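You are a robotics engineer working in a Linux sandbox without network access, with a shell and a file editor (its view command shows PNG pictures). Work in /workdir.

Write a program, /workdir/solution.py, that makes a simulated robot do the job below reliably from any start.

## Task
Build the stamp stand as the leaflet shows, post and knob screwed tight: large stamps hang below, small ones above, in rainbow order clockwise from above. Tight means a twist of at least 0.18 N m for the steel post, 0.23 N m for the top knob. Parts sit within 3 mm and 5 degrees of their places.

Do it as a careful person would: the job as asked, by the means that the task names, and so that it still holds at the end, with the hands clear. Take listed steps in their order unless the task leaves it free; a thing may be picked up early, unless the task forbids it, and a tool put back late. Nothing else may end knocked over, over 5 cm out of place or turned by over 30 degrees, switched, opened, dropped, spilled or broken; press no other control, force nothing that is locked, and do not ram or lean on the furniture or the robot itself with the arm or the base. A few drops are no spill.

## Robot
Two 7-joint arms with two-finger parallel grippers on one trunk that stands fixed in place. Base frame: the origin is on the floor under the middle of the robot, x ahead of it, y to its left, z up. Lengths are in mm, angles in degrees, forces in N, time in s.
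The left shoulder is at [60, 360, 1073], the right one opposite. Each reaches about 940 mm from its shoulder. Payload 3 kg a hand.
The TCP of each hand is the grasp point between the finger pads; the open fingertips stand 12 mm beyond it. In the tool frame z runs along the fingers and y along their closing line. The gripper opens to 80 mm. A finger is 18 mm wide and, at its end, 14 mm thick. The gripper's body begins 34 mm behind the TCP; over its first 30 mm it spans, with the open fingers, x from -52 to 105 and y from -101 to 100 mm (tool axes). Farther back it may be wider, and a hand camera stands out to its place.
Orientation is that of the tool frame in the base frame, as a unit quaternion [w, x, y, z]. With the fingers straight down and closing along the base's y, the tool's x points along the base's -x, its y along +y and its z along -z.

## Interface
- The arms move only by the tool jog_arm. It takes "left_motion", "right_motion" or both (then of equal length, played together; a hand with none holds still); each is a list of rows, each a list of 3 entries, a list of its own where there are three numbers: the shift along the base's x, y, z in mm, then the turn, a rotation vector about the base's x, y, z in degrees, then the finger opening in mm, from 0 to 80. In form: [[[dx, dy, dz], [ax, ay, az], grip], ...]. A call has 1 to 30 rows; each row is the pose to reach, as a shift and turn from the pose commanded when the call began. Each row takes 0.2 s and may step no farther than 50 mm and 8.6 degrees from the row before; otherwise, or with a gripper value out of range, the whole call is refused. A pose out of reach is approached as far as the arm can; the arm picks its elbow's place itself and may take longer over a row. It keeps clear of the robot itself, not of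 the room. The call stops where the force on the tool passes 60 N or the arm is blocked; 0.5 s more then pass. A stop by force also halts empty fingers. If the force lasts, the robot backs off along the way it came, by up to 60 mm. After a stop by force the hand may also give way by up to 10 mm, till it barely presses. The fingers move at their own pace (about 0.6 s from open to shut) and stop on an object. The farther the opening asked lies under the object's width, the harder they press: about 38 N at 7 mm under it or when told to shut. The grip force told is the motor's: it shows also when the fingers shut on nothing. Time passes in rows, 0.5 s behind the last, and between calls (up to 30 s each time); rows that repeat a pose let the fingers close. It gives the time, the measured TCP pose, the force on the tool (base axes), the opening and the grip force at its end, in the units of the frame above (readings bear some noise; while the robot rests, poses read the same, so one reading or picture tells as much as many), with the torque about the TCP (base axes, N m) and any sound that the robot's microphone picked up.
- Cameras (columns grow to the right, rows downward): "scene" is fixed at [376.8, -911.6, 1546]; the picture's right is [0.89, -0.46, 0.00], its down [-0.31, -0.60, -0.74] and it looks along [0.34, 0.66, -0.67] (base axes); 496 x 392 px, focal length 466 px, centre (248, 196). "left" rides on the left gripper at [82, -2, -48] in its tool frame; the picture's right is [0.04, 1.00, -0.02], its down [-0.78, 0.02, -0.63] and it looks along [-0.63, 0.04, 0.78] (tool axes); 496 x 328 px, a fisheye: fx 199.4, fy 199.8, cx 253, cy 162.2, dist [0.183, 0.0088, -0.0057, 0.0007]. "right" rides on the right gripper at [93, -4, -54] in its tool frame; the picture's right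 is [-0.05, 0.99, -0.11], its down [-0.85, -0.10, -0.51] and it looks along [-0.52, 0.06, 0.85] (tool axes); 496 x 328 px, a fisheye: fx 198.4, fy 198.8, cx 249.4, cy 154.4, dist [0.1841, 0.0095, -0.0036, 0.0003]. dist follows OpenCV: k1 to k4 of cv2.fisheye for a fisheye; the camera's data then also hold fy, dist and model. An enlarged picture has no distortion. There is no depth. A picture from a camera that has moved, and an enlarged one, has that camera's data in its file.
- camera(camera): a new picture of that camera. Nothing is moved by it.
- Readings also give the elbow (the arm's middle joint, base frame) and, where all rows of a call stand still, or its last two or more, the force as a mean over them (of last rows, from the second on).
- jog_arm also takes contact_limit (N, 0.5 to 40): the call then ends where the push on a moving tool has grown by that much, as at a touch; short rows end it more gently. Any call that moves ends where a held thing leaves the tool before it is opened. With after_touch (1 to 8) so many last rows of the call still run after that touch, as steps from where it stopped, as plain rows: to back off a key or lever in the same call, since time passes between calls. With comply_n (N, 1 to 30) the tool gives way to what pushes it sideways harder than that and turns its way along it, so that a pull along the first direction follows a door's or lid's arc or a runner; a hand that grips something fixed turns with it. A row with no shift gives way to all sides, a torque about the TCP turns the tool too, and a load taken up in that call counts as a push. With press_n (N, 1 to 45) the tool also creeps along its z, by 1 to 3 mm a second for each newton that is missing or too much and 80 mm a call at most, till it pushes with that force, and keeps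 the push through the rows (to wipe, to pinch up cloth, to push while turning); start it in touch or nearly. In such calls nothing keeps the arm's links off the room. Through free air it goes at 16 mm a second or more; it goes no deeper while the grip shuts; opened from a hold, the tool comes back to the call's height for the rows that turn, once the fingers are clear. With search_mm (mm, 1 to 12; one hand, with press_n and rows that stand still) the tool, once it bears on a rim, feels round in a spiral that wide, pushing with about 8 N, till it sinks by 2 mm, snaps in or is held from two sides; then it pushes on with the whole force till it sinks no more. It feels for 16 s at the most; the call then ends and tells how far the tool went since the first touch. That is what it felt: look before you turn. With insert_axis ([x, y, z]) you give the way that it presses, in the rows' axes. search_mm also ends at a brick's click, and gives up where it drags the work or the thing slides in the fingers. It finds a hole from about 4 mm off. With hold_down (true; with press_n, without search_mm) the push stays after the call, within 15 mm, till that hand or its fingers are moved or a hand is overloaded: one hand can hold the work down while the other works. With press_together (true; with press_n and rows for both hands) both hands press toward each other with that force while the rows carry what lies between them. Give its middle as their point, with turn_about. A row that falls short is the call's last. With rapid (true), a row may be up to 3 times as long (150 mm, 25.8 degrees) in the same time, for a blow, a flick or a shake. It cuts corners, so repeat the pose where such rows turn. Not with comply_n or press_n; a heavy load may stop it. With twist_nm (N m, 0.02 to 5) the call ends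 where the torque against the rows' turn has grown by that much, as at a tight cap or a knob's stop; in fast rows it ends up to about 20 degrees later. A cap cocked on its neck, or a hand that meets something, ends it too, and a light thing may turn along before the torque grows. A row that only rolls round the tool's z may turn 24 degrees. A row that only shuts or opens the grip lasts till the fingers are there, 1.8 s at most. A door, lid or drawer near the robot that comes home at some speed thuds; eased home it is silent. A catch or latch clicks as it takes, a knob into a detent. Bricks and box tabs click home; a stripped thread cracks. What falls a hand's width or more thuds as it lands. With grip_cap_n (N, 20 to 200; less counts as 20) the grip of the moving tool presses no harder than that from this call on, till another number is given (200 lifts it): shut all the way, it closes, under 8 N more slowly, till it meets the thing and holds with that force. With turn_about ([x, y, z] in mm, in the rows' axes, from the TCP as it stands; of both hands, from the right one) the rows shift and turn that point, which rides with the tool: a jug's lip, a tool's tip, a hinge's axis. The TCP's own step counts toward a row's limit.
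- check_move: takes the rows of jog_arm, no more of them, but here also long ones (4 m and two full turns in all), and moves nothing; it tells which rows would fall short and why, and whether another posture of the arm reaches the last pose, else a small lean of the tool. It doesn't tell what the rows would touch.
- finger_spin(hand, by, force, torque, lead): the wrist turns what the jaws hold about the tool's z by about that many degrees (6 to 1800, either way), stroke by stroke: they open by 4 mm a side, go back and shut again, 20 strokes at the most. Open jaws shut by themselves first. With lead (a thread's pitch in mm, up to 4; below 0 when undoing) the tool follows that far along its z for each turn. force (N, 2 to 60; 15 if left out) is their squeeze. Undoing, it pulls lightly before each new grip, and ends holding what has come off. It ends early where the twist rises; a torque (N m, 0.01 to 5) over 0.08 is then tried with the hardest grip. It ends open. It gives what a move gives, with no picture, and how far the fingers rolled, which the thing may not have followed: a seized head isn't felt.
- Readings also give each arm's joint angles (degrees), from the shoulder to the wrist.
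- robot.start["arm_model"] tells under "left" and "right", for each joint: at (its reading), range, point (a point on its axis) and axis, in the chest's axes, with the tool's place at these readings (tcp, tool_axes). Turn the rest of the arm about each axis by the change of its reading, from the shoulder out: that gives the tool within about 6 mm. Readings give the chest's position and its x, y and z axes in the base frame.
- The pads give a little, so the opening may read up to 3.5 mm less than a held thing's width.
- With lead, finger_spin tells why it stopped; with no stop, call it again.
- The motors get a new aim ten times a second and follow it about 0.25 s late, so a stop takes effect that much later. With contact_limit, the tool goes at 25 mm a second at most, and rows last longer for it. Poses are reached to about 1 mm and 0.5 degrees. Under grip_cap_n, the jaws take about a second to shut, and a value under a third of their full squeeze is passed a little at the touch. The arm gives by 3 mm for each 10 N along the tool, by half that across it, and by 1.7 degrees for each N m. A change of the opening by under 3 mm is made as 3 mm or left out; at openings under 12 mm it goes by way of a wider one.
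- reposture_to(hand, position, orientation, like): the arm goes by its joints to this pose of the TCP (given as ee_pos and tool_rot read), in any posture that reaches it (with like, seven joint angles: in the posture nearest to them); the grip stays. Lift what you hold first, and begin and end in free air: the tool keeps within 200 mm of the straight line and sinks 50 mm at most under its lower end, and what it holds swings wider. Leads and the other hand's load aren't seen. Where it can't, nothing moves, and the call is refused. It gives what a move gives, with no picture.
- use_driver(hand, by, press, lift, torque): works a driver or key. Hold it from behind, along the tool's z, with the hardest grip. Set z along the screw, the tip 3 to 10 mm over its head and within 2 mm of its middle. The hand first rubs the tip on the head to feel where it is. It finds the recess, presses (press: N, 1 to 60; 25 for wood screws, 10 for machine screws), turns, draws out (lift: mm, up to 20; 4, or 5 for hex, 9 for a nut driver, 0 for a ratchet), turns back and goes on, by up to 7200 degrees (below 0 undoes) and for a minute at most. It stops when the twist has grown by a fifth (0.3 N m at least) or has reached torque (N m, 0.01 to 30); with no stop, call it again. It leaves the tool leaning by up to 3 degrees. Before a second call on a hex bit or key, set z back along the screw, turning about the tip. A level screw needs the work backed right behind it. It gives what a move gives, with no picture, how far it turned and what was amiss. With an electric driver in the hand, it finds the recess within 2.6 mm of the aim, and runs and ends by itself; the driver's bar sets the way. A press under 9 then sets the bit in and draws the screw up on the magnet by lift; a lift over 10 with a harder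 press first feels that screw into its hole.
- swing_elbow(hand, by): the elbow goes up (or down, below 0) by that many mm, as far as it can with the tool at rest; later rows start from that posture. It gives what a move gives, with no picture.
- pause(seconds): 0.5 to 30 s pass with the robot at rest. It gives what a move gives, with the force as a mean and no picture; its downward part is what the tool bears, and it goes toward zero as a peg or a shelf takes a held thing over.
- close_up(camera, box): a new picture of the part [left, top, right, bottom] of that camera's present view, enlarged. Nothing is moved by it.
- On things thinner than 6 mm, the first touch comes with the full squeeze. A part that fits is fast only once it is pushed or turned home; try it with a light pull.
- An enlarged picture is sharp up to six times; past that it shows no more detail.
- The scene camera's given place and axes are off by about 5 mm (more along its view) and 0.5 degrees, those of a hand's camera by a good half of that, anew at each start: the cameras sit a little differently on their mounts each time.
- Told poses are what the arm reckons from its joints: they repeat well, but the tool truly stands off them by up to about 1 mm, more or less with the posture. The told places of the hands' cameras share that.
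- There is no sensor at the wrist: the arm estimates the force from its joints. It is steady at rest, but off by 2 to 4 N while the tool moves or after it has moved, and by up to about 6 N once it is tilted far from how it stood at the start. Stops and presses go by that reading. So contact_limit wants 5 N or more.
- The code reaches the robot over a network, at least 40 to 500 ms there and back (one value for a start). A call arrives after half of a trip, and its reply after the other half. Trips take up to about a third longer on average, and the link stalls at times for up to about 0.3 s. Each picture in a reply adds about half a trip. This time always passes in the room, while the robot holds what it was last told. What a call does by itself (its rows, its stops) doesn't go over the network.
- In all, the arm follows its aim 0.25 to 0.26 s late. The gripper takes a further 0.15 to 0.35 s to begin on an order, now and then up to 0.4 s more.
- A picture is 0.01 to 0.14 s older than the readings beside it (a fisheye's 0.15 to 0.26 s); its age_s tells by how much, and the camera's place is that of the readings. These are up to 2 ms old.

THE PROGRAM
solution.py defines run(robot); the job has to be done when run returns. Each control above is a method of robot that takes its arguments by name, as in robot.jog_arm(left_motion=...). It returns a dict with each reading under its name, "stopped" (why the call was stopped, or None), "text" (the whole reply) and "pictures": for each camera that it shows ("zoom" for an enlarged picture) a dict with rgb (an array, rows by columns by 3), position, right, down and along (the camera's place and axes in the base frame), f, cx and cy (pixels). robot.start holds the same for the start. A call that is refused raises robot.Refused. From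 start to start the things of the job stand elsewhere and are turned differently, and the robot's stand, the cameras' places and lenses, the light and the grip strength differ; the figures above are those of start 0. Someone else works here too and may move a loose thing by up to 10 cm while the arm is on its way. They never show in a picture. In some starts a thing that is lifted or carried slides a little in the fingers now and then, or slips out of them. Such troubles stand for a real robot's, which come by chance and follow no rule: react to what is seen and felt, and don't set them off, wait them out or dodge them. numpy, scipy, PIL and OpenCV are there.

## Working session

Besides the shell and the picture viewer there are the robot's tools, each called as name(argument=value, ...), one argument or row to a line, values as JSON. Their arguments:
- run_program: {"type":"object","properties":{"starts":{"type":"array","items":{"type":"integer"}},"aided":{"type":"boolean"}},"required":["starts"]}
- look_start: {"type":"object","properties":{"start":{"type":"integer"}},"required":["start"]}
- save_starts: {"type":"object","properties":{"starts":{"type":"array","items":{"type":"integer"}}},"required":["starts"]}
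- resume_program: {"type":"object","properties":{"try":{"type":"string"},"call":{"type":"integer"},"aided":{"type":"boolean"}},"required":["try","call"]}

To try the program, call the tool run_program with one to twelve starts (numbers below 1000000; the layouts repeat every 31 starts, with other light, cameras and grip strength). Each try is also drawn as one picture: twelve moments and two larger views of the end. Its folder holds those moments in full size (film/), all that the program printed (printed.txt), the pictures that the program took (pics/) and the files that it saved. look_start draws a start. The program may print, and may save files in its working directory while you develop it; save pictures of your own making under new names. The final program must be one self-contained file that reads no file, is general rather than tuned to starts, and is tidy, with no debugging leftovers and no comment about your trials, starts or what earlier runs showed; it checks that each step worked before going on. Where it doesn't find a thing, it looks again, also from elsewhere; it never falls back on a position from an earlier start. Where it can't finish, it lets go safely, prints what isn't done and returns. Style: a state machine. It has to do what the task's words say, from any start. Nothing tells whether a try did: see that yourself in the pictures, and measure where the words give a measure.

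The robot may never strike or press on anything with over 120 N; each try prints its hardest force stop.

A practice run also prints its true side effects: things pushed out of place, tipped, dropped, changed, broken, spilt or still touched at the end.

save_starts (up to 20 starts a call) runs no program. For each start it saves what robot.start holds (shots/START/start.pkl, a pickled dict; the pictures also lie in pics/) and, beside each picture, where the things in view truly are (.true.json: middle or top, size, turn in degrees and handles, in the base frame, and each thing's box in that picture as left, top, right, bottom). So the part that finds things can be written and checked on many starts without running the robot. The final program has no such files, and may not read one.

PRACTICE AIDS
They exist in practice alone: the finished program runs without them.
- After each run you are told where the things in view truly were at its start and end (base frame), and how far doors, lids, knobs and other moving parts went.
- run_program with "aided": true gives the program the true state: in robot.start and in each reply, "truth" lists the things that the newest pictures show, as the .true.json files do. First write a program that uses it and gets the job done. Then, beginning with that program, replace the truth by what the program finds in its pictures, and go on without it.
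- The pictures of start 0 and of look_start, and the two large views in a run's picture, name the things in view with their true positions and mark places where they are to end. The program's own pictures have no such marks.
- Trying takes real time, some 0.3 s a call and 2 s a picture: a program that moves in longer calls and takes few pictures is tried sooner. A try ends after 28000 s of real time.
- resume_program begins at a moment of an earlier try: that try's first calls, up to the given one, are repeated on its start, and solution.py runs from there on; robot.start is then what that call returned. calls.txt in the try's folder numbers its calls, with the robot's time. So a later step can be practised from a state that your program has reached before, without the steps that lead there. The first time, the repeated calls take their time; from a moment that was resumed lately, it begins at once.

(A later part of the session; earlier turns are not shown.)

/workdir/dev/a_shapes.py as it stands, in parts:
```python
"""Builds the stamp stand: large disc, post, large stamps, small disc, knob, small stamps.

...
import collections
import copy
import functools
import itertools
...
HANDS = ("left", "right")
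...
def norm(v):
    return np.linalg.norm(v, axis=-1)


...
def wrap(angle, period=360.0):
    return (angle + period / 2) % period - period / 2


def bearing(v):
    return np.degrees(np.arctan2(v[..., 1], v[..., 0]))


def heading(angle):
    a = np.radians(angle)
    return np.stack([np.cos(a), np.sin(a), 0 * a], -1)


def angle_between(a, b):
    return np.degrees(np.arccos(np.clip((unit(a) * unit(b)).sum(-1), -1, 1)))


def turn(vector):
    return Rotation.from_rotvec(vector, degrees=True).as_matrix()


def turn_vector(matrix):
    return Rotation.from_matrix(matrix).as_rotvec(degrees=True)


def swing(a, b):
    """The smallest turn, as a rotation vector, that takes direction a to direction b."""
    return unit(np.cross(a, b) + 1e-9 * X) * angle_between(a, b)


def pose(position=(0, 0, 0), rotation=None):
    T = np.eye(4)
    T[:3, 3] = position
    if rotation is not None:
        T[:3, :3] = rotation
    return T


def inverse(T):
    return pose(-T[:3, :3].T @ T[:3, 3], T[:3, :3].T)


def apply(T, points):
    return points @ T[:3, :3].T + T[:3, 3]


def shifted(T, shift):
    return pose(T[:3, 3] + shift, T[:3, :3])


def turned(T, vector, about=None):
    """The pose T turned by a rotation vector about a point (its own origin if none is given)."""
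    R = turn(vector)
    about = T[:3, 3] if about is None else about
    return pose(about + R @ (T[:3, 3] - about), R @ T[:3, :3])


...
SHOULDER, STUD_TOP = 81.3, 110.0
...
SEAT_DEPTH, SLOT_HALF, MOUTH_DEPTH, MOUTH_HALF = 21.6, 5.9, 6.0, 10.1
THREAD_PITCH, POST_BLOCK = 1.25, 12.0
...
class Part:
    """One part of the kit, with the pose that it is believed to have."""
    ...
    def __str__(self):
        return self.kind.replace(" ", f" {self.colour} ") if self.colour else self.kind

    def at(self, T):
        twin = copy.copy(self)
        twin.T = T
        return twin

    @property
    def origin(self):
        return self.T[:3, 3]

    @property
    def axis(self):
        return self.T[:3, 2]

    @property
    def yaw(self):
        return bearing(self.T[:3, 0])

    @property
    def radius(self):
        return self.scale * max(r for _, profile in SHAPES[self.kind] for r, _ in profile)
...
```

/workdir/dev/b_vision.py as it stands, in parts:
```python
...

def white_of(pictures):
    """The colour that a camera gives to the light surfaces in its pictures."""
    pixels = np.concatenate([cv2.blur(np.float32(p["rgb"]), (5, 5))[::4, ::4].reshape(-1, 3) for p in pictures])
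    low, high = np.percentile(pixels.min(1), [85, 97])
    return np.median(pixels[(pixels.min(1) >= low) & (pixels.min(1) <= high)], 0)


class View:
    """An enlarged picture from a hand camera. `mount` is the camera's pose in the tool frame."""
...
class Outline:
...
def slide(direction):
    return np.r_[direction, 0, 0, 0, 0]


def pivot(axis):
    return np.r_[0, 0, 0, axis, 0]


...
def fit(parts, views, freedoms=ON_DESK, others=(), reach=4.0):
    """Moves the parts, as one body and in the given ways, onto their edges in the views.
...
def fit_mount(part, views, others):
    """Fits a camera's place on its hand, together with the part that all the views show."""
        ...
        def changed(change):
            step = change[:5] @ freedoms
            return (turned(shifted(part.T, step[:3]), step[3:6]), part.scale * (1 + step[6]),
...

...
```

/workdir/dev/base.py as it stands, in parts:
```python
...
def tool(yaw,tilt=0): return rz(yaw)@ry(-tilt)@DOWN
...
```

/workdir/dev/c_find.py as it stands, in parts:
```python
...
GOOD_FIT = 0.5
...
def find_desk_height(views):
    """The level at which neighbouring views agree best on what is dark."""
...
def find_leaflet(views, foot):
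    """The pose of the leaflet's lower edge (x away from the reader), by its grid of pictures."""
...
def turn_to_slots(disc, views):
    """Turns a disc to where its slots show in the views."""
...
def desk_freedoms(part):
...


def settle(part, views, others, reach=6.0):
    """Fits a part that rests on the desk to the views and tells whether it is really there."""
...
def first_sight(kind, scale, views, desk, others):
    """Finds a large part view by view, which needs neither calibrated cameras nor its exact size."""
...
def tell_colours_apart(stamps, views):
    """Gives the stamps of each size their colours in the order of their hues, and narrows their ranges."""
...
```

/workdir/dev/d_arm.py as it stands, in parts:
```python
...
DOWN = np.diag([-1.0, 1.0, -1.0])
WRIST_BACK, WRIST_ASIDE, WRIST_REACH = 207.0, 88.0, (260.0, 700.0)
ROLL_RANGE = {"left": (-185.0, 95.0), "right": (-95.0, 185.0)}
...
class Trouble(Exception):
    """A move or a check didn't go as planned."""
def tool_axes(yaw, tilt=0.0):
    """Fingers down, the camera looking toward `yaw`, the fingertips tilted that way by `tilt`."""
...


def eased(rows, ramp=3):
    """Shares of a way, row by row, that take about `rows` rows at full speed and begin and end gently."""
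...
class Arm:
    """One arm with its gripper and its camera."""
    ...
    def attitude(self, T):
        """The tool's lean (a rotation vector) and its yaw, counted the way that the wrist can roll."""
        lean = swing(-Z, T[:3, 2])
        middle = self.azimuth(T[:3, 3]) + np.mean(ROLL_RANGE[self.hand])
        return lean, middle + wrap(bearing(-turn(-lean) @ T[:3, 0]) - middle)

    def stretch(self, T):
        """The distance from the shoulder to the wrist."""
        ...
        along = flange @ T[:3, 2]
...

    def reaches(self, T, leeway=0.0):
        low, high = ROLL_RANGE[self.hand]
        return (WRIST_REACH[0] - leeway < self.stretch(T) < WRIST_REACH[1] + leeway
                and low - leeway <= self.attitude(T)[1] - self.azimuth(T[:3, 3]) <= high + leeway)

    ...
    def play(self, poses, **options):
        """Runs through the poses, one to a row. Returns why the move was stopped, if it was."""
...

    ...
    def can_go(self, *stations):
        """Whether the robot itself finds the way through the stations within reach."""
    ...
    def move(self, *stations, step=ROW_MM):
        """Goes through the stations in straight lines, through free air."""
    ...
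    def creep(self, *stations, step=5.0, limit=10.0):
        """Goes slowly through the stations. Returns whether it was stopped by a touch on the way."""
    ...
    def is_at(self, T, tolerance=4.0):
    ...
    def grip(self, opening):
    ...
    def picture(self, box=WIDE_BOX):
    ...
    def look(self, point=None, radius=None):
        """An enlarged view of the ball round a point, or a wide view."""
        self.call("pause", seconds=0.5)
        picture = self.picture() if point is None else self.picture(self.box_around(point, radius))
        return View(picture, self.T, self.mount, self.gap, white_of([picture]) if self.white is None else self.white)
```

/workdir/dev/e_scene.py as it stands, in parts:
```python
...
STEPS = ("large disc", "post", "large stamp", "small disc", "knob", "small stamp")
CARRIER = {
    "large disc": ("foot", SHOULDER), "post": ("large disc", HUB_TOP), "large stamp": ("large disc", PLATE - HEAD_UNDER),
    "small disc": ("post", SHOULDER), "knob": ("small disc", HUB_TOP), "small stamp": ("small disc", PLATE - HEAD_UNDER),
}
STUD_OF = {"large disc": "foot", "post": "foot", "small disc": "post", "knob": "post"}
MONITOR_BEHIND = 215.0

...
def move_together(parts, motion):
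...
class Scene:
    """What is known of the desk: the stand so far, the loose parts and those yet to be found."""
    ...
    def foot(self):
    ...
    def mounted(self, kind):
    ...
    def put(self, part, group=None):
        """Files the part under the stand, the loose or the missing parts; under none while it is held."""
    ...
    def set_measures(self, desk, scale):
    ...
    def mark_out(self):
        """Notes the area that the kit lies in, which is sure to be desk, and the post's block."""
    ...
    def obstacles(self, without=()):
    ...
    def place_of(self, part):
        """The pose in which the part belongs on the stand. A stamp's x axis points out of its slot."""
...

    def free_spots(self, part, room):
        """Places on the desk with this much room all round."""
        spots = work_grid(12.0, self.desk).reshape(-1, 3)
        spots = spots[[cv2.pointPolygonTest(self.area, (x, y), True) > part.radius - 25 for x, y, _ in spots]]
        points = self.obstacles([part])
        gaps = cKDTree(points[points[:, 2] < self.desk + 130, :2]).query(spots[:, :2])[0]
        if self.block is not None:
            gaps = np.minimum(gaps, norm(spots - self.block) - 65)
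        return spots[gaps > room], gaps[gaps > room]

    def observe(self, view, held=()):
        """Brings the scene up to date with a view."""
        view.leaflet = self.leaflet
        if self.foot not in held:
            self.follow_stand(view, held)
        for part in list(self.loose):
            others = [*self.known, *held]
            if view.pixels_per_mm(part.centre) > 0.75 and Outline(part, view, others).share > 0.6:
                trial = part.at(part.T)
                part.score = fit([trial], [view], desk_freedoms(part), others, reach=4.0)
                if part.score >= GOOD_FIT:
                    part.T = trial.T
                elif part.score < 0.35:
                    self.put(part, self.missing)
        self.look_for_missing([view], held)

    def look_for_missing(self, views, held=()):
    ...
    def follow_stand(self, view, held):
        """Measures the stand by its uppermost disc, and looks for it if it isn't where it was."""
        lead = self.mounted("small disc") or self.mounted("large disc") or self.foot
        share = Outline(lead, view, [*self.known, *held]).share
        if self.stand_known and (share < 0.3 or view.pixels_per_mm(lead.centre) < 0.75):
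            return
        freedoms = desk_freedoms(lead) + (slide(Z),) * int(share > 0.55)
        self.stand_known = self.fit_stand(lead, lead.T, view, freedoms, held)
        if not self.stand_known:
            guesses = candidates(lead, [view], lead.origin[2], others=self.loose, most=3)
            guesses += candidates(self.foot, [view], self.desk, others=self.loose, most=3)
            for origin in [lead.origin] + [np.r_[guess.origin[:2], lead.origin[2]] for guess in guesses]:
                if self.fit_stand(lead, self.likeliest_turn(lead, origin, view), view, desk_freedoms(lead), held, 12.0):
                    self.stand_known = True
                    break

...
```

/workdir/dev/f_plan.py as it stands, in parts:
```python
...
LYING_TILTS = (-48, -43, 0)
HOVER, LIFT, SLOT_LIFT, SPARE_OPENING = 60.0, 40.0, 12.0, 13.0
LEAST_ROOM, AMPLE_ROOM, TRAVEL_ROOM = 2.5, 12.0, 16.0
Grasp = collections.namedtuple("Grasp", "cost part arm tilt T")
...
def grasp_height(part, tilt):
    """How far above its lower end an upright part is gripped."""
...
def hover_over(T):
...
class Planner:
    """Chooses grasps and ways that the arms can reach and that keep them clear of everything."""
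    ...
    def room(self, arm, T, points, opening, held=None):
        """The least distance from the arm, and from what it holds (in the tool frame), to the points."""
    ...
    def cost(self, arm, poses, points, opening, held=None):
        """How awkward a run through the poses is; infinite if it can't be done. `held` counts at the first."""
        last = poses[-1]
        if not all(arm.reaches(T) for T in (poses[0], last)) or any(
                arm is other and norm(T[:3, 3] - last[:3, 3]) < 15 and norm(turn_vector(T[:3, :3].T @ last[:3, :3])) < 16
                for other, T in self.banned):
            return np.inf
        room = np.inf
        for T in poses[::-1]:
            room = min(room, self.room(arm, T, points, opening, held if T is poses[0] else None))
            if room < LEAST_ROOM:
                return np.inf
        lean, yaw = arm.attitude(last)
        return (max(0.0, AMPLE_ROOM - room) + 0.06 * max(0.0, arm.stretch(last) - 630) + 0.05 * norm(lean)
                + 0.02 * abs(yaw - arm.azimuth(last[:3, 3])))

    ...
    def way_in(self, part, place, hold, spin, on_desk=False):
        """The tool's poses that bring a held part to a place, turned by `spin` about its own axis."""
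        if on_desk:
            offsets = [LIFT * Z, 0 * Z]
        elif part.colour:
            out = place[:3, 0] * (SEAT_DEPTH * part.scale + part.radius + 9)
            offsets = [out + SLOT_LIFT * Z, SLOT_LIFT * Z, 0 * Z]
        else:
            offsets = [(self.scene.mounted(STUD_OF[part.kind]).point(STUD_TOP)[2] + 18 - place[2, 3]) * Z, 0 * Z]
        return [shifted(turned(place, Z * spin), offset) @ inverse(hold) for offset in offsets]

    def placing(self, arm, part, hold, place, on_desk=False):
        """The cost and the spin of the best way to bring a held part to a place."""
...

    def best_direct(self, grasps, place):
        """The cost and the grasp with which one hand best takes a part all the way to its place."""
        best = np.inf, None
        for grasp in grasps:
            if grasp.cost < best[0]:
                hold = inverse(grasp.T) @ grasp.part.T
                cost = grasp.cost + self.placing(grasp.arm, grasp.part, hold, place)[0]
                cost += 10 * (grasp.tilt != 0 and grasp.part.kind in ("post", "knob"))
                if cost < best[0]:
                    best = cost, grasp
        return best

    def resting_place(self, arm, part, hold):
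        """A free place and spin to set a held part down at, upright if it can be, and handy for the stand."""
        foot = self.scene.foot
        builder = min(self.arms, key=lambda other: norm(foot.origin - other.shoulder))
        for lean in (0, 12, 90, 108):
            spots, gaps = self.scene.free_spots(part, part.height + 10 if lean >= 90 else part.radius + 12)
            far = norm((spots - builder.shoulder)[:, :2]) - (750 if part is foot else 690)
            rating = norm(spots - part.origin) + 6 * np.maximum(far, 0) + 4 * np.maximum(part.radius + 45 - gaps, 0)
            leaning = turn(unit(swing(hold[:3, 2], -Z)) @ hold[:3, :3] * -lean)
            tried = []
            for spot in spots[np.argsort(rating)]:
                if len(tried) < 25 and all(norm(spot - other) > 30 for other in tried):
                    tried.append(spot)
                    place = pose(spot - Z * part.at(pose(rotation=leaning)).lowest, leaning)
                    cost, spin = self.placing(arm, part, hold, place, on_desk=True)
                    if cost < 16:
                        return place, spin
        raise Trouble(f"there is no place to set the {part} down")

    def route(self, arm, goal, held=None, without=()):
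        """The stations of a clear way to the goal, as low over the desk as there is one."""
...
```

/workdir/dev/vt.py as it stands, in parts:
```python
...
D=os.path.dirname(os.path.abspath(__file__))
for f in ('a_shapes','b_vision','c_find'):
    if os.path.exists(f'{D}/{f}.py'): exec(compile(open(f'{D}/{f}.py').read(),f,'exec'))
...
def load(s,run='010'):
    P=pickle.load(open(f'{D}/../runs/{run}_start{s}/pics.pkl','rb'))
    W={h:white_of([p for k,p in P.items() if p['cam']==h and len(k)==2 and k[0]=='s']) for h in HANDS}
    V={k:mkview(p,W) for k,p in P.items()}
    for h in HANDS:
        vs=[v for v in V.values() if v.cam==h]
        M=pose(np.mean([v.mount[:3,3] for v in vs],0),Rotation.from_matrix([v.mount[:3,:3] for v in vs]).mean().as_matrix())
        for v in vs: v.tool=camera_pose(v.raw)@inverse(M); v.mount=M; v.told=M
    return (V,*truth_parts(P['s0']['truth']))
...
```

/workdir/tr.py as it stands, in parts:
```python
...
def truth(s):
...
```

```bash
cd /workdir/dev && cat > g_job.py <<'E'


# ---------------------------------------------------------------- the job

OVERVIEW_HEIGHT = 1115.0
OVERVIEWS = ((440.0, 10.0), (520.0, 20.0), (380.0, 0.0))
CALIBRATION_POSES = ((-70, 0, 290), (-70, 0, 165), (0, 18, 165), (85, 0, 165), (165, -22, 165))
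SEARCH_GRID = tuple(itertools.product((500.0, 780.0), (-620.0, -360.0, -100.0, 160.0, 400.0)))
SCREWED = ("post", "knob")
EASY_COST = 16.0
STROKE, TIGHT_TWIST = 270.0, 0.4
MOST_SETBACKS = 8


class Job:
    """The state machine. Each state is a method that returns the next state, or None at the end."""

    def __init__(self, robot):
        readings = dict(robot.start)
        self.robot = robot
        self.arms = [Arm(robot, hand, readings) for hand in HANDS]
        self.arm = self.arms[1]
        self.scene = self.planner = None
        self.views, self.measures = [], {}
        self.overviews = itertools.cycle(OVERVIEWS)
        self.part = self.grasp = self.hold = None
        self.relay, self.spin, self.stand_turn = False, 0.0, 0.0
        self.way_out = []
        self.tight = set()
        self.setbacks = collections.Counter()

    def run(self):
        state = self.survey
        while state is not None:
            try:
                state = state()
            except (Trouble, self.robot.Refused) as trouble:
                self.setbacks[self.part] += 1
                if self.setbacks[self.part] < MOST_SETBACKS:
                    state = self.recover
                else:
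                    print(f"Giving up: {trouble}.")
                    state = self.finish

    # ------------------------------------------------------------ moves and looks that the states share

    def held(self):
        return [] if self.hold is None else [self.part.at(self.arm.T @ self.hold)]

    def travel(self, goal, purpose=None, opening=None):
        """Takes the working arm to the goal. If it can't get there, the pose `purpose` isn't chosen again."""
        arm = self.arm
        if opening is not None:
            arm.opening = opening
        held = None if self.hold is None else self.part.at(self.hold)
        stations = self.planner.route(arm, goal, held, [self.part] if held else [])
        if stations is None or not arm.can_go(*stations, *([] if purpose is None else [purpose])):
            self.planner.banned.append((arm, goal if purpose is None else purpose))
            raise Trouble(f"the {arm.hand} arm has no way to the {self.part}")
        arm.move(*stations)

    def park(self, arm):
        self.arm = arm
        goal = pose([400.0, 500.0 * arm.side, OVERVIEW_HEIGHT], tool_axes(0.0))
        if not arm.is_at(goal, 30.0):
            self.travel(goal)

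    def use(self, arm):
        """Makes this the working arm, with the other one out of its way."""
        self.park(self.arms[1 - self.arms.index(arm)])
        self.arm = arm
        return arm

    def look(self, point=None, radius=None, beside=()):
        """Takes a picture and measures in it the held part, the stand and the loose parts."""
        view = self.arm.look(point, radius)
        if self.hold is not None:
            self.hold = measure_hold(self.part, self.hold, view, self.scene.known)
        self.scene.observe(view, [*self.held(), *beside])
        if point is not None and (self.scene.missing or not self.scene.stand_known):
            self.scene.observe(self.arm.look(), [*self.held(), *beside])
        return view

    def go_and_look(self, point, roll, height=230.0, radius=None):
        """Looks at a point on the desk from nearby, with the hand rolled so far from its usual yaw."""
        arm = self.use(min(self.arms, key=lambda arm: norm(point - arm.shoulder) - 150 * (arm is self.arm)))
        yaw = arm.azimuth(point) - arm.side * roll
        T = pose([*(point - 70 * heading(yaw))[:2], self.scene.desk + height], tool_axes(yaw))
        points = self.scene.obstacles()
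        while arm.stretch(T) > WRIST_REACH[1] - 10 or self.planner.room(arm, T, points, 80.0) < 25:
            T = shifted(T, 10 * Z - 15 * heading(arm.azimuth(T[:3, 3])))
        self.travel(T)
        return self.look(None if radius is None else point, radius)

    def take(self, grasp):
        """Closes the fingers on a part, after a last look at it. False if things have moved since the plan."""
        part, arm, scene = grasp.part, self.use(grasp.arm), self.scene
        before = {other: other.T for other in scene.known}
        self.travel(hover_over(grasp.T), grasp.T, part.grip_width + SPARE_OPENING)
        self.look(*(self.stand_ball() if part in scene.stand else (part.centre, part.radius + 70)))
        if not scene.stand_known or scene.missing or any(norm(p.origin - T[:3, 3]) > 8 for p, T in before.items()):
            return False
        if part.upright:
            T = shifted(grasp.T, part.origin - before[part][:3, 3])
        else:
            T = part.T @ inverse(before[part]) @ grasp.T
        self.way_out = [hover_over(T)]
        if arm.creep(shifted(T, -24 * T[:3, 2])) or arm.creep(T):
            raise Trouble(f"the fingers met something at the {part}")
        self.close_on(part)
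        return True

    def close_on(self, part):
        self.arm.grip(0)
        if abs(self.arm.gap + 1 - part.grip_width) > 4.5:
            raise Trouble(f"the fingers didn't close on the {part}")

    def carry(self, part):
        """Notes that the part now rides with the hand, midway between the fingers."""
        self.hold = inverse(self.arm.T) @ part.T
        self.hold[1, 3] = 0.0
        self.scene.put(part)

    def release(self):
        """Opens the fingers and draws the hand back."""
        arm = self.arm
        if self.hold is not None:
            self.part.T, self.hold = arm.T @ self.hold, None
        self.way_out = [hover_over(arm.T)]
        arm.grip(max(arm.gap, self.part.grip_width) + SPARE_OPENING - 2)
        self.back_out()

    def back_out(self):
        way, self.way_out = self.way_out, []
        if way:
            self.arm.move(*way, step=12.0)

    def stand_ball(self):
        lead = self.scene.lead
        return lead.centre, lead.radius + 35

    def line_up(self, back):
        """Brings the held part near its place and measures both. Returns the way in, or None if it has changed."""
        def way_in():
            return self.planner.way_in(self.part, self.scene.place_of(self.part), self.hold, self.spin)

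        planned = way_in()
        self.travel(shifted(planned[0], back), planned[-1])
        self.look()
        way = way_in()
        change = inverse(planned[0]) @ way[0]
        return way if self.scene.stand_known and norm(change[:3, 3]) < 7 and norm(turn_vector(change[:3, :3])) < 5 else None

    def top_grasp(self, part, angle):
        """A grasp along the axis of the post or the knob, from which the hand can roll clockwise by the angle."""
        point = part.origin + Z * grasp_height(part, 0)
        arm = min(self.arms, key=lambda arm: max(arm.stretch(pose(point, DOWN)), 660 + (arm is not self.arm)))
        low, high = ROLL_RANGE[arm.hand]
        return Grasp(0.0, part, arm, 0, pose(point, tool_axes(arm.azimuth(point) + np.clip(angle / 2, low + 5 + angle, high - 5))))

    def stroke(self, angle, speed, sink, **options):
        """Rolls clockwise by `speed` a row while aiming `sink` mm lower. Returns the angle and whether it stopped."""
        arm, start = self.arm, self.arm.T
        angles = np.linspace(0, angle, int(np.ceil(abs(angle) / speed)) + 1)
        poses = [shifted(turned(start, start[:3, 2] * a), -Z * (sink + (sink > 0) * THREAD_PITCH * a / 360)) for a in angles]
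        stopped = arm.play([poses[0], *poses, shifted(poses[-1], Z * sink)], **options)
        return arm.attitude(start)[1] - arm.attitude(arm.T)[1], bool(stopped)

    def regrip(self, T):
        """Opens the fingers, rolls back to the pose T and closes them again."""
        arm = self.arm
        arm.grip(self.part.grip_width + SPARE_OPENING)
        start = arm.T
        angle = arm.attitude(T)[1] - arm.attitude(start)[1]
        arm.play([turned(start, -start[:3, 2] * angle * share) for share in eased(abs(angle) / 22, 2)])
        arm.move(T)
        self.close_on(self.part)

    # ------------------------------------------------------------ states: getting to know the desk

    def survey(self):
        """Looks over the desk from above and finds its height, the foot, the discs and the leaflet."""
        (left, right), (x, tilt) = self.arms, next(self.overviews)
        self.views = []
        for arm, y in ((right, -520.0), (left, 0.0), (left, 280.0), (right, -250.0)):
            rise = Z * max(0.0, OVERVIEW_HEIGHT - 60 - arm.T[2, 3])
            arm.move(shifted(arm.T, rise), pose([x, y, OVERVIEW_HEIGHT], tool_axes(0.0, tilt)))
            self.views.append((arm, arm.look()))
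        views = sorted((view for _, view in self.views), key=lambda view: view.T[1, 3])
        desk, parts = find_desk_height(views), []
        for kind in ("foot", "large disc", "small disc"):
            parts.append(first_sight(kind, parts[0].scale if parts else 1.0, views, desk, parts))
            if parts[-1] is None:
                raise Trouble(f"the {kind} isn't to be seen")
        leaflet = find_leaflet(views, parts[0])
        if leaflet is None:
            raise Trouble("the leaflet isn't to be seen")
        self.scene = Scene(desk, parts[0], parts[1:], leaflet)
        self.planner = Planner(self.scene, self.arms)
        return self.calibrate

    def calibrate(self):
        """Looks at a large part from all round, to learn how a camera sits, the desk's height and the kit's scale."""
        arm = next((arm for arm in self.arms[::-1] if arm not in self.measures), None)
        if arm is None:
            return self.take_stock
        self.use(arm)
        part = min(self.scene.known, key=lambda part: norm(part.origin - arm.shoulder))
        azimuth, views = arm.azimuth(part.origin), []
        for roll, tilt, height in CALIBRATION_POSES:
            T = pose(part.origin + Z * height, tool_axes(azimuth - arm.side * roll, tilt))
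            self.travel(shifted(T, -heading(azimuth) * max(20 + 1.5 * abs(tilt), 1.1 * (arm.stretch(T) - 680))))
            views.append(arm.look(part.point(10.0), 110.0))
            if not settle(part.at(part.T), views[-1:], (), 16.0):
                raise Trouble(f"the {part} isn't where it was")
        if fit_mount(part, views, ()) < 0.7:
            raise Trouble(f"the {arm.hand} camera's views don't agree")
        arm.mount = views[0].mount
        self.measures[arm] = part.origin[2], part.scale
        return self.calibrate

    def take_stock(self):
        """Finds the small parts in the survey's views."""
        for arm, view in self.views:
            view.mount = arm.mount
        self.scene.set_measures(*np.mean(list(self.measures.values()), 0))
        self.scene.look_for_missing([view for _, view in self.views])
        return self.search

    def search(self):
        """Looks from other places until nothing is missing."""
        scene = self.scene
        last_seen = (scene.missing[0] if scene.missing and scene.stand_known else scene.foot).origin
        outlooks = [(last_seen[:2], roll) for roll in (0, 80, -70, 160)] * (scene.area is not None)
        outlooks += [(spot, roll) for roll in (0, 80) for spot in SEARCH_GRID]
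        for spot, roll in outlooks:
            if scene.stand_known and not scene.missing:
                break
            with contextlib.suppress(Trouble):
                self.views.append((self.arm, self.go_and_look(np.array([*spot, scene.desk]), roll)))
        if scene.missing or not scene.stand_known:
            print(f"Not found: the {scene.missing[0] if scene.missing else 'stand'}.")
            return self.finish
        if scene.area is None:
            tell_colours_apart([part for part in scene.loose if part.colour], [view for _, view in self.views])
            scene.mark_out()
        return self.choose

    # ------------------------------------------------------------ states: building

    def choose(self):
        """Decides what comes next in the leaflet's order, and how to get at it."""
        scene, planner = self.scene, self.planner
        if self.hold is not None:
            return self.deliver
        if scene.missing or not scene.stand_known:
            return self.search
        if scene.stand[-1].kind in SCREWED and scene.stand[-1] not in self.tight:
            self.part = scene.stand[-1]
            return self.screw
        if not scene.loose:
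            return self.inspect
        top = pose(scene.foot.point(2 * STUD_TOP), DOWN)
        if len(scene.stand) == 1 and min(arm.stretch(top) for arm in self.arms) > WRIST_REACH[1]:
            return self.plan_relay({scene.foot: planner.grasps(scene.foot)})
        step = min(STEPS.index(part.kind) for part in scene.loose)
        grasps = {part: planner.grasps(part) for part in scene.loose if part.kind == STEPS[step]}
        self.stand_turn, self.grasp = planner.next_move(grasps)
        if self.grasp is None:
            return self.plan_relay(grasps)
        self.part, self.relay = self.grasp.part, False
        return self.turn_stand if self.stand_turn else self.fetch

    def plan_relay(self, grasps):
        """Picks a part to be set down in a handier place: one that is due, or else one that is in its way."""
        self.part = next(iter(grasps))
        neighbours = sorted(self.scene.loose, key=lambda other: norm(other.origin - self.part.origin))[1:4]
        for options in itertools.chain(grasps.values(), map(self.planner.grasps, neighbours)):
            if options:
                self.grasp, self.part, self.relay = options[0], options[0].part, True
                return self.fetch
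        raise Trouble(f"the {self.part} can't be gripped")

    def fetch(self):
        """Picks the chosen part up. A disc will hide the stand, so the stand is measured first."""
        part, arm = self.part, self.use(self.grasp.arm)
        if "disc" in part.kind and not self.relay:
            self.sight_stud()
        if not self.take(self.grasp):
            return self.choose
        self.carry(part)
        self.way_out = [shifted(arm.T, LIFT * Z)]
        self.back_out()
        if "disc" in part.kind:
            self.look()
        return self.deliver

    def sight_stud(self):
        stud = self.scene.mounted(STUD_OF[self.part.kind]).point(STUD_TOP)
        T = pose(stud + 40 * Z, tool_axes(self.arm.azimuth(stud)))
        self.travel(shifted(T, T[:3, 0] * max(0.0, 1.1 * (self.arm.stretch(T) - WRIST_REACH[1] + 3))))
        self.look(*self.stand_ball())

    def deliver(self):
        """Decides where the held part goes: to its place if the hand can take it there, else back to the desk."""
        if self.relay or not self.scene.stand_known:
            return self.set_down
        cost, self.spin = self.planner.placing(self.arm, self.part, self.hold, self.scene.place_of(self.part))
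        if not np.isfinite(cost):
            return self.set_down
        return self.hang if self.part.colour else self.mount

    def set_down(self):
        """Sets the held part down on a free spot of the desk."""
        arm, part = self.arm, self.part
        place, spin = self.planner.resting_place(arm, part, self.hold)
        above, down = self.planner.way_in(part, place, self.hold, spin, on_desk=True)
        self.travel(above, down)
        self.way_out = [above]
        arm.creep(shifted(down, 3 * Z), limit=6.0) or arm.creep(shifted(down, -4 * Z), step=1.5, limit=5.0)
        self.scene.put(part, self.scene.loose)
        self.release()
        part.T = pose([*part.origin[:2], place[2, 3]], turn(Z * spin) @ place[:3, :3])
        self.look(part.centre, part.radius + 70)
        return self.choose

    def mount(self):
        """Lowers a disc, the post or the knob over its stud."""
        arm, part = self.arm, self.part
        way = self.line_up(0 * Z)
        if way is None:
            return self.deliver
        above, seat = way
        tip = above[2, 3] - STUD_GAP
        self.way_out = [above]
        touched = arm.creep(shifted(above, (6 - STUD_GAP) * Z), limit=6.0) or arm.creep(shifted(seat, -4 * Z), step=2.5, limit=6.0)
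        if touched and arm.T[2, 3] > tip - 3:
            arm.play([arm.T] * 4, press_n=8.0, search_mm=5.0, insert_axis=[0.0, 0.0, -1.0])
            touched = arm.creep(shifted(arm.T, Z * (seat[2, 3] - 4 - arm.T[2, 3])), step=2.5, limit=6.0)
        if not touched or arm.T[2, 3] > (tip - 3 if part.kind in SCREWED else seat[2, 3] + 3):
            self.relay = "disc" in part.kind
            raise Trouble(f"the {part} didn't go onto its stud")
        if part.kind in SCREWED:
            self.scene.put(part, self.scene.stand)
            return self.screw
        self.release()
        return self.check

    def hang(self):
        """Slides a stamp's neck into its slot and lowers its head onto the disc."""
        arm = self.arm
        out = self.scene.place_of(self.part)[:3, 0]
        way = self.line_up(35 * Z + 10 * out)
        if way is None:
            return self.deliver
        entry, over, seat = way
        self.way_out = [arm.T]
        if arm.creep(entry, shifted(entry, -out * (self.part.radius + 2))):
            raise Trouble(f"the {self.part} met something before its slot")
        self.way_out = [entry] + self.way_out
        if arm.creep(over, shifted(seat, 0.3 * Z), step=4.0, limit=8.0) and norm((arm.T - seat)[:2, 3]) > 2.5:
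            raise Trouble(f"the {self.part} didn't slide into its slot")
        self.release()
        return self.check

    def check(self):
        """Measures where the part that was just let go has come to rest."""
        scene, part = self.scene, self.part
        view = self.look(*self.stand_ball(), beside=[part]) if part.colour else self.look(beside=[part])
        if not scene.find_on_stand(part, view):
            scene.put(part, scene.missing)
            raise Trouble(f"the {part} isn't on the stand")
        scene.put(part, scene.stand)
        return self.choose if scene.sits_well(part) else self.adjust

    def adjust(self):
        """Takes a part that is on the stand but off its place, and moves it there."""
        scene, part = self.scene, self.part
        self.setbacks[part] += 2
        grasps = self.planner.grasps(part)
        if not grasps or self.setbacks[part] >= MOST_SETBACKS:
            return self.choose
        if not self.take(min(grasps, key=lambda grasp: grasp.cost - 5 * (grasp.arm is self.arm))):
            return self.adjust
        self.carry(part)
        if "disc" in part.kind:
            self.look()
        shift, angle = scene.off_place(self.held()[0])
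        start, goal = self.arm.T, turned(shifted(self.arm.T, -shift * [1, 1, 0]), -angle * Z)
        self.arm.creep(shifted(start, 3 * Z), shifted(goal, 3 * Z), goal, step=2.0)
        self.release()
        return self.check

    def screw(self):
        """Turns the post or the knob home stroke by stroke. Pressing on it keeps the foot from turning along."""
        part, scene = self.part, self.scene
        if self.hold is not None and angle_between(self.hold[:3, 2], -Z) < 3 and norm(self.hold[:3, 3] - Z * grasp_height(part, 0)) < 3:
            part.T, self.hold = pose([*scene.place_of(part)[:2, 3], (self.arm.T @ self.hold)[2, 3]]), None
        elif self.hold is not None:
            self.release()
            part.T = pose([*scene.place_of(part)[:2, 3], part.origin[2]])
            return self.screw
        elif not self.take(self.top_grasp(part, STROKE)):
            return self.choose
        arm, total = self.arm, 0.0
        point = arm.T[:3, 3]
        end = arm.azimuth(point) + ROLL_RANGE[arm.hand][0] + 5
        while total < 8 * 360:
            self.way_out = []
            if arm.attitude(arm.T)[1] - end < 30:
                self.regrip(pose(point - Z * min(4.0, THREAD_PITCH * total / 360), tool_axes(end + STROKE)))
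            angle, stopped = self.stroke(arm.attitude(arm.T)[1] - end, 12.0, 6.0, twist_nm=TIGHT_TWIST)
            total += angle
            if stopped:
                break
        self.release()
        part.T = scene.place_of(part)
        self.tight.add(part)
        self.look(*self.stand_ball())
        return self.choose

    def turn_stand(self):
        """Turns the whole stand clockwise by its top, to bring empty slots to the front."""
        self.part = self.scene.mounted("knob") or self.scene.mounted("post")
        if self.take(self.top_grasp(self.part, self.stand_turn)):
            angle, _ = self.stroke(self.stand_turn, 10.0, -1.5)
            move_together(self.scene.stand, turned(pose(), -angle * Z, self.part.origin))
            self.release()
            self.look(*self.stand_ball())
        return self.choose

    def inspect(self):
        return self.finish

    # ------------------------------------------------------------ states: trouble and the end

    def recover(self):
        """Gets the hand back into free air after a trouble and finds out what it still holds."""
        arm = self.arm
        if self.scene is None or len(self.measures) < len(self.arms):
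            return self.survey
        if self.hold is not None and arm.gap < 3:
            self.part.T, self.hold = arm.T @ self.hold, None
            self.scene.put(self.part, self.scene.missing)
            self.way_out = [shifted(arm.T, LIFT * Z)] * bool(self.way_out)
        if self.hold is None and arm.opening == 0:
            arm.grip(arm.gap + SPARE_OPENING)
        self.back_out()
        self.look()
        return self.choose

    def finish(self):
        """Lets go of what is held, takes the hands away and says what isn't done."""
        steps = [self.back_out, self.set_down] if self.hold is not None else [self.release] * (self.arm.opening == 0)
        steps += [functools.partial(self.park, arm) for arm in self.arms if self.planner]
        for step in steps:
            with contextlib.suppress(Trouble, self.robot.Refused):
                step()
        return None


def run(robot):
    Job(robot).run()
E
python3 - <<'E'
s=open('a_shapes.py').read()
s=s.replace("import copy\n","import contextlib\nimport copy\n")
open('a_shapes.py','w').write(s)
s=open('b_vision.py').read()
s=s.replace('''def white_of(pictures):
    """The colour that a camera gives to the light surfaces in its pictures."""
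    pixels = np.concatenate([cv2.blur(np.float32(p["rgb"]), (5, 5))[::4, ::4].reshape(-1, 3) for p in pictures])''','''def white_of(picture):
    """The colour that a camera gives to the light surfaces in a picture."""
    pixels = cv2.blur(np.float32(picture["rgb"]), (5, 5))[::4, ::4].reshape(-1, 3)''')
open('b_vision.py','w').write(s)
s=open('vt.py').read()
s=s.replace("W={h:white_of([p for k,p in P.items() if p['cam']==h and len(k)==2 and k[0]=='s']) for h in HANDS}","W={'right':white_of(P['s0']),'left':white_of(P['s2'])}")
s=s.replace("('a_shapes','b_vision','c_find')","('a_shapes','b_vision','c_find','d_arm','e_scene','f_plan','g_job')")
open('vt.py','w').write(s)
s=open('d_arm.py').read()
s=s.replace('''        return View(picture, self.T, self.mount, self.gap, white_of([picture]) if self.white is None else self.white)''','''        if self.white is None:
            self.white = white_of(picture)
        return View(picture, self.T, self.mount, self.gap, self.white)''')
s=s.replace('''        lean = swing(-Z, T[:3, 2])
        middle = self.azimuth(T[:3, 3]) + np.mean(ROLL_RANGE[self.hand])
        return lean, middle + wrap(bearing(-turn(-lean) @ T[:3, 0]) - middle)
''','''        return swing(-Z, T[:3, 2]), self.azimuth(T[:3, 3]) + self.roll(T)

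    def roll(self, T):
        """How far the tool's yaw is from the direction in which the arm reaches out."""
        middle = sum(ROLL_RANGE[self.hand]) / 2
        yaw = np.degrees(np.arctan2(-T[1, 0] - T[0, 1], T[1, 1] - T[0, 0]))
        return middle + wrap(yaw - self.azimuth(T[:3, 3]) - middle)
''')
s=s.replace('''        return (WRIST_REACH[0] - leeway < self.stretch(T) < WRIST_REACH[1] + leeway
                and low - leeway <= self.attitude(T)[1] - self.azimuth(T[:3, 3]) <= high + leeway)''','''        return low - leeway <= self.roll(T) <= high + leeway and WRIST_REACH[0] - leeway < self.stretch(T) < WRIST_REACH[1] + leeway''')
open('d_arm.py','w').write(s)
s=open('c_find.py').read()
s+='''

def measure_hold(part, hold, view, others):
    """The pose of a held part in the tool frame, which may have slid or swung since it was gripped."""
    closing, trials = view.tool[:3, 1], []
    freedoms = [slide(X), slide(Y), slide(Z), pivot(closing)]
    for drop, swung in itertools.product((0, 6, 12, 18, 24), (0, 15, -15)):
        trial = part.at(shifted(turned(view.tool @ hold, closing * swung, view.tool[:3, 3]), -drop * Z))
        if "disc" in part.kind:
            turn_to_slots(trial, [view])
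        fit([trial], [view], freedoms + [pivot(trial.axis)] * ("disc" in part.kind), others)
        trials.append(trial)
        if trial.score > 0.75:
            break
    best = max(trials, key=lambda trial: trial.score)
    return inverse(view.tool) @ best.T if best.score >= GOOD_FIT else hold
'''
open('c_find.py','w').write(s)
s=open('e_scene.py').read()
s=s.replace('''    @property
    def known(self):''','''    @property
    def lead(self):
        """The part by which the stand is measured: its uppermost disc, or the bare foot."""
        return self.mounted("small disc") or self.mounted("large disc") or self.foot

    @property
    def known(self):''')
s=s.replace('''        """Measures the stand by its uppermost disc, and looks for it if it isn't where it was."""
        lead = self.mounted("small disc") or self.mounted("large disc") or self.foot
''','''        """Measures the stand, and looks for it if it isn't where it was."""
        lead = self.lead
''')
s=s.replace("        if self.foot not in held:\n",'        if all(part.kind != "foot" for part in held):\n')
s=s.replace('''    def free_spots(''','''    def off_place(self, part):
        """How far the part is shifted from its place, and how far its slots are turned from the lower disc's."""
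        place = self.place_of(part)
        return part.origin - place[:3, 3], wrap(part.yaw - bearing(place[:3, 0]), 60) * (part.kind == "small disc")

    def sits_well(self, part):
        shift, angle = self.off_place(part)
        return abs(angle) < 2.0 and (not part.colour or norm(shift) < 1.8)

    def find_on_stand(self, part, view):
        """Measures a disc on its stud or a stamp in its slot. False if it isn't there."""
        place, others = self.place_of(part), self.known
        for out in (0, 6, 12, 18) if part.colour else (0,):
            trial = part.at(pose(place[:3, 3] + out * place[:3, 0], turn(Z * part.yaw)))
            if not part.colour:
                turn_to_slots(trial, [view])
            fit([trial], [view], desk_freedoms(trial) + (slide(Z),) * (not part.colour), others)
            if trial.score >= GOOD_FIT and abs(trial.origin[2] - place[2, 3]) < 3.5:
                yaw = bearing(place[:3, 0]) + wrap(trial.yaw - bearing(place[:3, 0]), 60)
                part.T = pose(trial.origin, turn(Z * yaw))
                return True
        return False

    def free_spots(''')
open('e_scene.py','w').write(s)
s=open('f_plan.py').read()
s=s.replace("HOVER, LIFT, SLOT_LIFT, SPARE_OPENING = 60.0, 40.0, 12.0, 13.0","HOVER, LIFT, SLOT_LIFT, STUD_GAP, SPARE_OPENING = 60.0, 40.0, 12.0, 18.0, 13.0\nEASY_COST = 16.0").replace("[2] + 18 - place","[2] + STUD_GAP - place")
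s=s.replace('''        lean, yaw = arm.attitude(last)
        return (max(0.0, AMPLE_ROOM - room) + 0.06 * max(0.0, arm.stretch(last) - 630) + 0.05 * norm(lean)
                + 0.02 * abs(yaw - arm.azimuth(last[:3, 3])))''','''        return (max(0.0, AMPLE_ROOM - room) + 0.06 * max(0.0, arm.stretch(last) - 630)
                + 0.05 * angle_between(last[:3, 2], -Z) + 0.02 * abs(arm.roll(last)))''')
a=s.index("    def best_direct("); b=s.index("    def resting_place(")
s=s[:a]+'''    def best_direct(self, grasps, place):
        """The grasp with which one hand best takes a part all the way to a place, and what that costs
        on top of the part's easiest grasp."""
        best = np.inf, None
        for grasp in grasps:
            cost = grasp.cost - grasps[0].cost + 10 * (grasp.tilt != 0 and grasp.part.kind in SCREWED)
            if cost < best[0] - 2:
                cost += self.placing(grasp.arm, grasp.part, inverse(grasp.T) @ grasp.part.T, place)[0]
                if cost < best[0]:
                    best = cost, grasp
        return best

    def next_move(self, grasps):
        """How far to turn the stand first, if at all, and the grasp to go on with; None if there is none."""
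        def options(angle):
            motion = turned(pose(), -angle * Z, self.scene.foot.origin)
            found = [self.best_direct(choice, motion @ self.scene.place_of(part)) for part, choice in grasps.items()]
            return sorted(found, key=lambda option: option[0])

        now = options(0)
        if now[0][0] < EASY_COST or not next(iter(grasps)).colour:
            return 0, now[0][1]
        turns = {angle: options(angle) for angle in range(30, 271, 30)}
        angle = min(turns, key=lambda angle: sum(min(cost, 2.5 * EASY_COST) for cost, _ in turns[angle]))
        return (angle, turns[angle][0][1]) if turns[angle][0][0] < now[0][0] - 4 else (0, now[0][1])

'''+s[b:]
open('f_plan.py','w').write(s)
s=open('g_job.py').read()
s=s.replace('SCREWED = ("post", "knob")\nEASY_COST = 16.0\n','')
open('g_job.py','w').write(s)
s=open('e_scene.py').read()
s=s.replace('MONITOR_BEHIND =','SCREWED = ("post", "knob")\nMONITOR_BEHIND =')
open('e_scene.py','w').write(s)
E
cat > z_dev.py <<'E'


# ================================================================ DEV LOGGING (not in the final file)
import pickle, time, traceback, types, base64, io
np.set_printoptions(precision=1, suppress=True, linewidth=200)
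LOG = open('log.txt', 'w'); DV = types.SimpleNamespace(n=0, t=0.0, truth={}, job=None, pic=0, depth=0)
def log(*a): print('%4d %5.0f' % (DV.n, DV.t), *a, file=LOG, flush=True)
def plain(job):
    sc = job.scene; ps = sc.stand + sc.loose + sc.missing
    if job.part is not None and job.part not in ps: ps = ps + [job.part]
    ix = lambda L: [ps.index(p) for p in L]
    return dict(parts=[dict(p.__dict__) for p in ps], groups={k: ix(getattr(sc, k)) for k in ('stand', 'loose', 'missing')},
                scene={k: v for k, v in sc.__dict__.items() if k not in ('stand', 'loose', 'missing')}, tight=ix(job.tight),
                arms=[dict(mount=a.mount, white=a.white, opening=a.opening, lens=a.lens) for a in job.arms], arm=job.arms.index(job.arm),
                readings={k: v for k, v in job.arm.readings.items() if k not in ('pictures', 'truth')}, hold=job.hold, relay=job.relay,
                part=None if job.part is None else ps.index(job.part), n=DV.n)
def restore(robot, d):
    robot.start = dict(d['readings'], pictures={h: a['lens'] for h, a in zip(HANDS, d['arms'])})
    job = Job(robot); ps = []
    for e in d['parts']:
        ps.append(Part(e['kind'], e['T'], e['scale'], e['colour'])); ps[-1].__dict__.update(e)
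    sc = job.scene = Scene(d['scene']['desk'], ps[0], [], d['scene']['leaflet']); sc.__dict__.update(d['scene'])
    for k, v in d['groups'].items(): setattr(sc, k, [ps[i] for i in v])
    for a, e in zip(job.arms, d['arms']): a.__dict__.update(e); job.measures[a] = (sc.desk, ps[0].scale)
    job.planner = Planner(sc, job.arms); job.tight = {ps[i] for i in d['tight']}; job.arm = job.arms[d['arm']]
    job.hold, job.relay, job.part = d['hold'], d['relay'], None if d['part'] is None else ps[d['part']]; DV.n = d['n']
    return job
class Spy:
    def __init__(s, robot): s.r = robot; s.start = robot.start; s.Refused = robot.Refused
    def __getattr__(s, name):
        def f(**kw):
            DV.n += 1; r = getattr(s.r, name)(**kw); DV.t = r.get('time', DV.t)
            for t in r.get('truth') or []: DV.truth[t['name']] = t
            h = 'left' if 'left_motion' in kw else kw.get('hand', 'right')
            if name == 'check_move' and 'every row' not in r['text']: log('   CHECK', r['text'][:400].replace('\n', ' '), DV.job.arm.readings[h + '_joint angles'])
            if name in ('jog_arm', 'reposture_to'):
                o = {k: v for k, v in kw.items() if 'motion' not in k}
                extra = [l for l in r['text'].split('\n') if not l.startswith(('time', 'left', 'right', 'chest', 'stopped'))]
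                log('    .' if not (r['stopped'] or extra) else '    !', h[0], len(kw.get(h + '_motion', [])), *o.items(), r[h + '_ee_pos'], 'F', r[h + '_ft_force'], 'Mz', r[h + '_moment'][2], 'gap', r[h + '_finger_gap'], 'q', np.round(r[h + '_joint angles']).astype(int), (r['stopped'] or '')[:90], ' '.join(extra)[:250])
            if name == 'close_up': DV.last = r['pictures']['zoom']
            return r
        return f
def tname(p): return {'foot': 'stamp stand foot', 'post': 'steel post', 'knob': 'top knob'}.get(p.kind, str(p).replace(' disc', ' slotted disc'))
def terr(p):
    t = DV.truth.get(tname(p))
    return '' if not t else f"err {p.centre - t['centre']} tilt {t['tilt']} yaw {t['yaw']}" + (f" dyaw {wrap(p.yaw - t['yaw'] - 30, 60):.1f}" if 'disc' in p.kind else '')
def patch(owner, name, after=None, before=None):
    old = getattr(owner, name) if owner else globals()[name]
    def new(*a, **k):
        if before: before(*a, **k)
        t = time.process_time(); r = old(*a, **k); DV.cpu = time.process_time() - t
        if after: after(r, *a, **k)
        return r
    new.__name__ = name
    setattr(owner, name, new) if owner else globals().__setitem__(name, new)
def state(name):
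    old = getattr(Job, name)
    def new(job):
        if name in ('choose', 'deliver', 'screw', 'recover') and job.scene: pickle.dump(plain(job), open(f'st_{DV.n:04d}.pkl', 'wb'))
        log(name.upper(), job.part, job.arm.hand)
        if DV.n > STOP_CALL or (name == 'choose' and job.hold is None and len(job.scene.stand) >= STOP_STAND and job.scene.stand[-1].kind not in SCREWED): return None
        try: return old(job)
        except (Trouble, job.robot.Refused) as e: log('  TROUBLE', repr(e)); raise
    new.__name__ = name; setattr(Job, name, new)
for _n in 'survey calibrate take_stock search choose fetch deliver set_down mount hang check adjust screw turn_stand inspect recover finish'.split(): state(_n)
def _look(view, arm, *a, **k):
    job = DV.job; DV.pic = DV.n
    p = dict(DV.last); p['rgb'] = cv2.imencode('.png', np.ascontiguousarray(p['rgb']))[1]
    d = plain(job) if job.scene else None
    if d:
        for e in d['arms']: e['lens'] = {**e['lens'], 'rgb': None}
    pickle.dump(dict(picture=p, tool=view.tool, mount=view.mount, gap=view.gap, white=arm.white, state=d, truth=dict(DV.truth)), open(f'v_{DV.n:04d}.pkl', 'wb'))
patch(Arm, 'look', _look)
patch(Scene, 'fit_stand', lambda r, sc, lead, T, view, fr, *a: log('  stand', lead, r, '%.2f' % DV.fit, len(fr), 'moved', lead.origin - T[:3, 3], '%.1f' % wrap(lead.yaw - bearing(T[:3, 0])), terr(lead)))
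patch(None, 'fit', lambda r, *a, **k: setattr(DV, 'fit', r))
patch(None, 'fit_mount', lambda r, p, vs, *a: log('  calib', p, '%.2f scale %.4f' % (r, p.scale), p.origin, terr(p)))
patch(None, 'measure_hold', lambda r, p, hold, view, *a: log('  hold', p, '%.2f' % DV.fit, 'tcp shift', apply(r @ inverse(hold), 0 * Z), 'rot', turn_vector(r[:3, :3] @ hold[:3, :3].T), terr(p.at(view.tool @ r))))
def _on(r, sc, p, *a):
    sh, ang = sc.off_place(p); pl = sc.place_of(p); s = ''
    c = DV.truth.get(tname(sc.mounted(CARRIER[p.kind][0]))); t = DV.truth.get(tname(p))
    if c and t and p.colour:
        d = np.subtract(t['centre'], c['centre']); rr = norm(d[:2]); s = 'TRUE r %+.1f t %+.1f' % (rr - (sc.mounted(CARRIER[p.kind][0]).radius - SEAT_DEPTH * p.scale), rr * np.radians(wrap(bearing(d) - c['yaw'] - 30, 60)))
    log('  placed', p, r, '%.2f' % DV.fit, 'off', sh @ pl[:3, :3], '%.1f' % ang, s, terr(p))
patch(Scene, 'find_on_stand', _on)
patch(Scene, 'put', None, lambda sc, p, g=None: (g is sc.missing or p in sc.missing and sc.area is not None) and log('  LOST' if g is sc.missing else '  FOUND', p, '%.2f' % p.score, p.origin, p.axis, terr(p)))
patch(Planner, 'next_move', lambda r, pl, g: log('  plan turn', r[0], r[1] and (str(r[1].part), r[1].arm.hand, r[1].tilt, round(r[1].arm.roll(r[1].T)), round(r[1].cost, 1)), 'cpu %.1f' % DV.cpu))
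def _stroke(r, job, *a, **k):
    s = ''
    if DV.truth and TRUTH_LOOKS:
        job.robot.camera(camera=job.arm.hand); s = [(n.split()[0][:2], DV.truth[n]['centre'], DV.truth[n]['yaw']) for n in ('stamp stand foot', 'large slotted disc', 'steel post', 'small slotted disc') if n in DV.truth]
    log('  stroke', np.round(a), k, '-> %.0f' % r[0], r[1], s)
patch(Job, 'stroke', _stroke)
STOP_CALL, STOP_STAND, TRUTH_LOOKS, RESUME, FIRST = 2500, 99, False, None, 'choose'
def run(robot):
    spy = Spy(robot)
    for t in robot.start.get('truth') or []: DV.truth[t['name']] = t
    try:
        if RESUME:
            job = DV.job = restore(spy, pickle.loads(base64.b64decode(RESUME))); job.survey = getattr(job, FIRST)
        else: job = DV.job = Job(spy)
        job.run()
    except Exception: log('CRASH', traceback.format_exc()); print('CRASH')
    log('END cpu %.0f' % time.process_time())
E
cat > mk <<'E'
#!/bin/bash
# mk [final] | mk [VAR=value ...] [resume=statefile]
cd /workdir/dev
cat a_shapes.py b_vision.py c_find.py d_arm.py e_scene.py f_plan.py g_job.py > ../solution.py
[ "$1" = final ] && exit
cat z_dev.py >> ../solution.py
for a in "$@"; do case $a in resume=*) echo "RESUME='$(base64 -w0 ../runs/${a#resume=})'";; *.py) cat $a;; *) echo "$a";; esac >> ../solution.py; done
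python3 -m py_compile ../solution.py; rm -rf ../__pycache__
E
chmod +x mk; ./mk TRUTH_LOOKS=True; python3 -m pyflakes ../solution.py 2>&1 | head
```

```text
python3.13: No module named pyflakes
```

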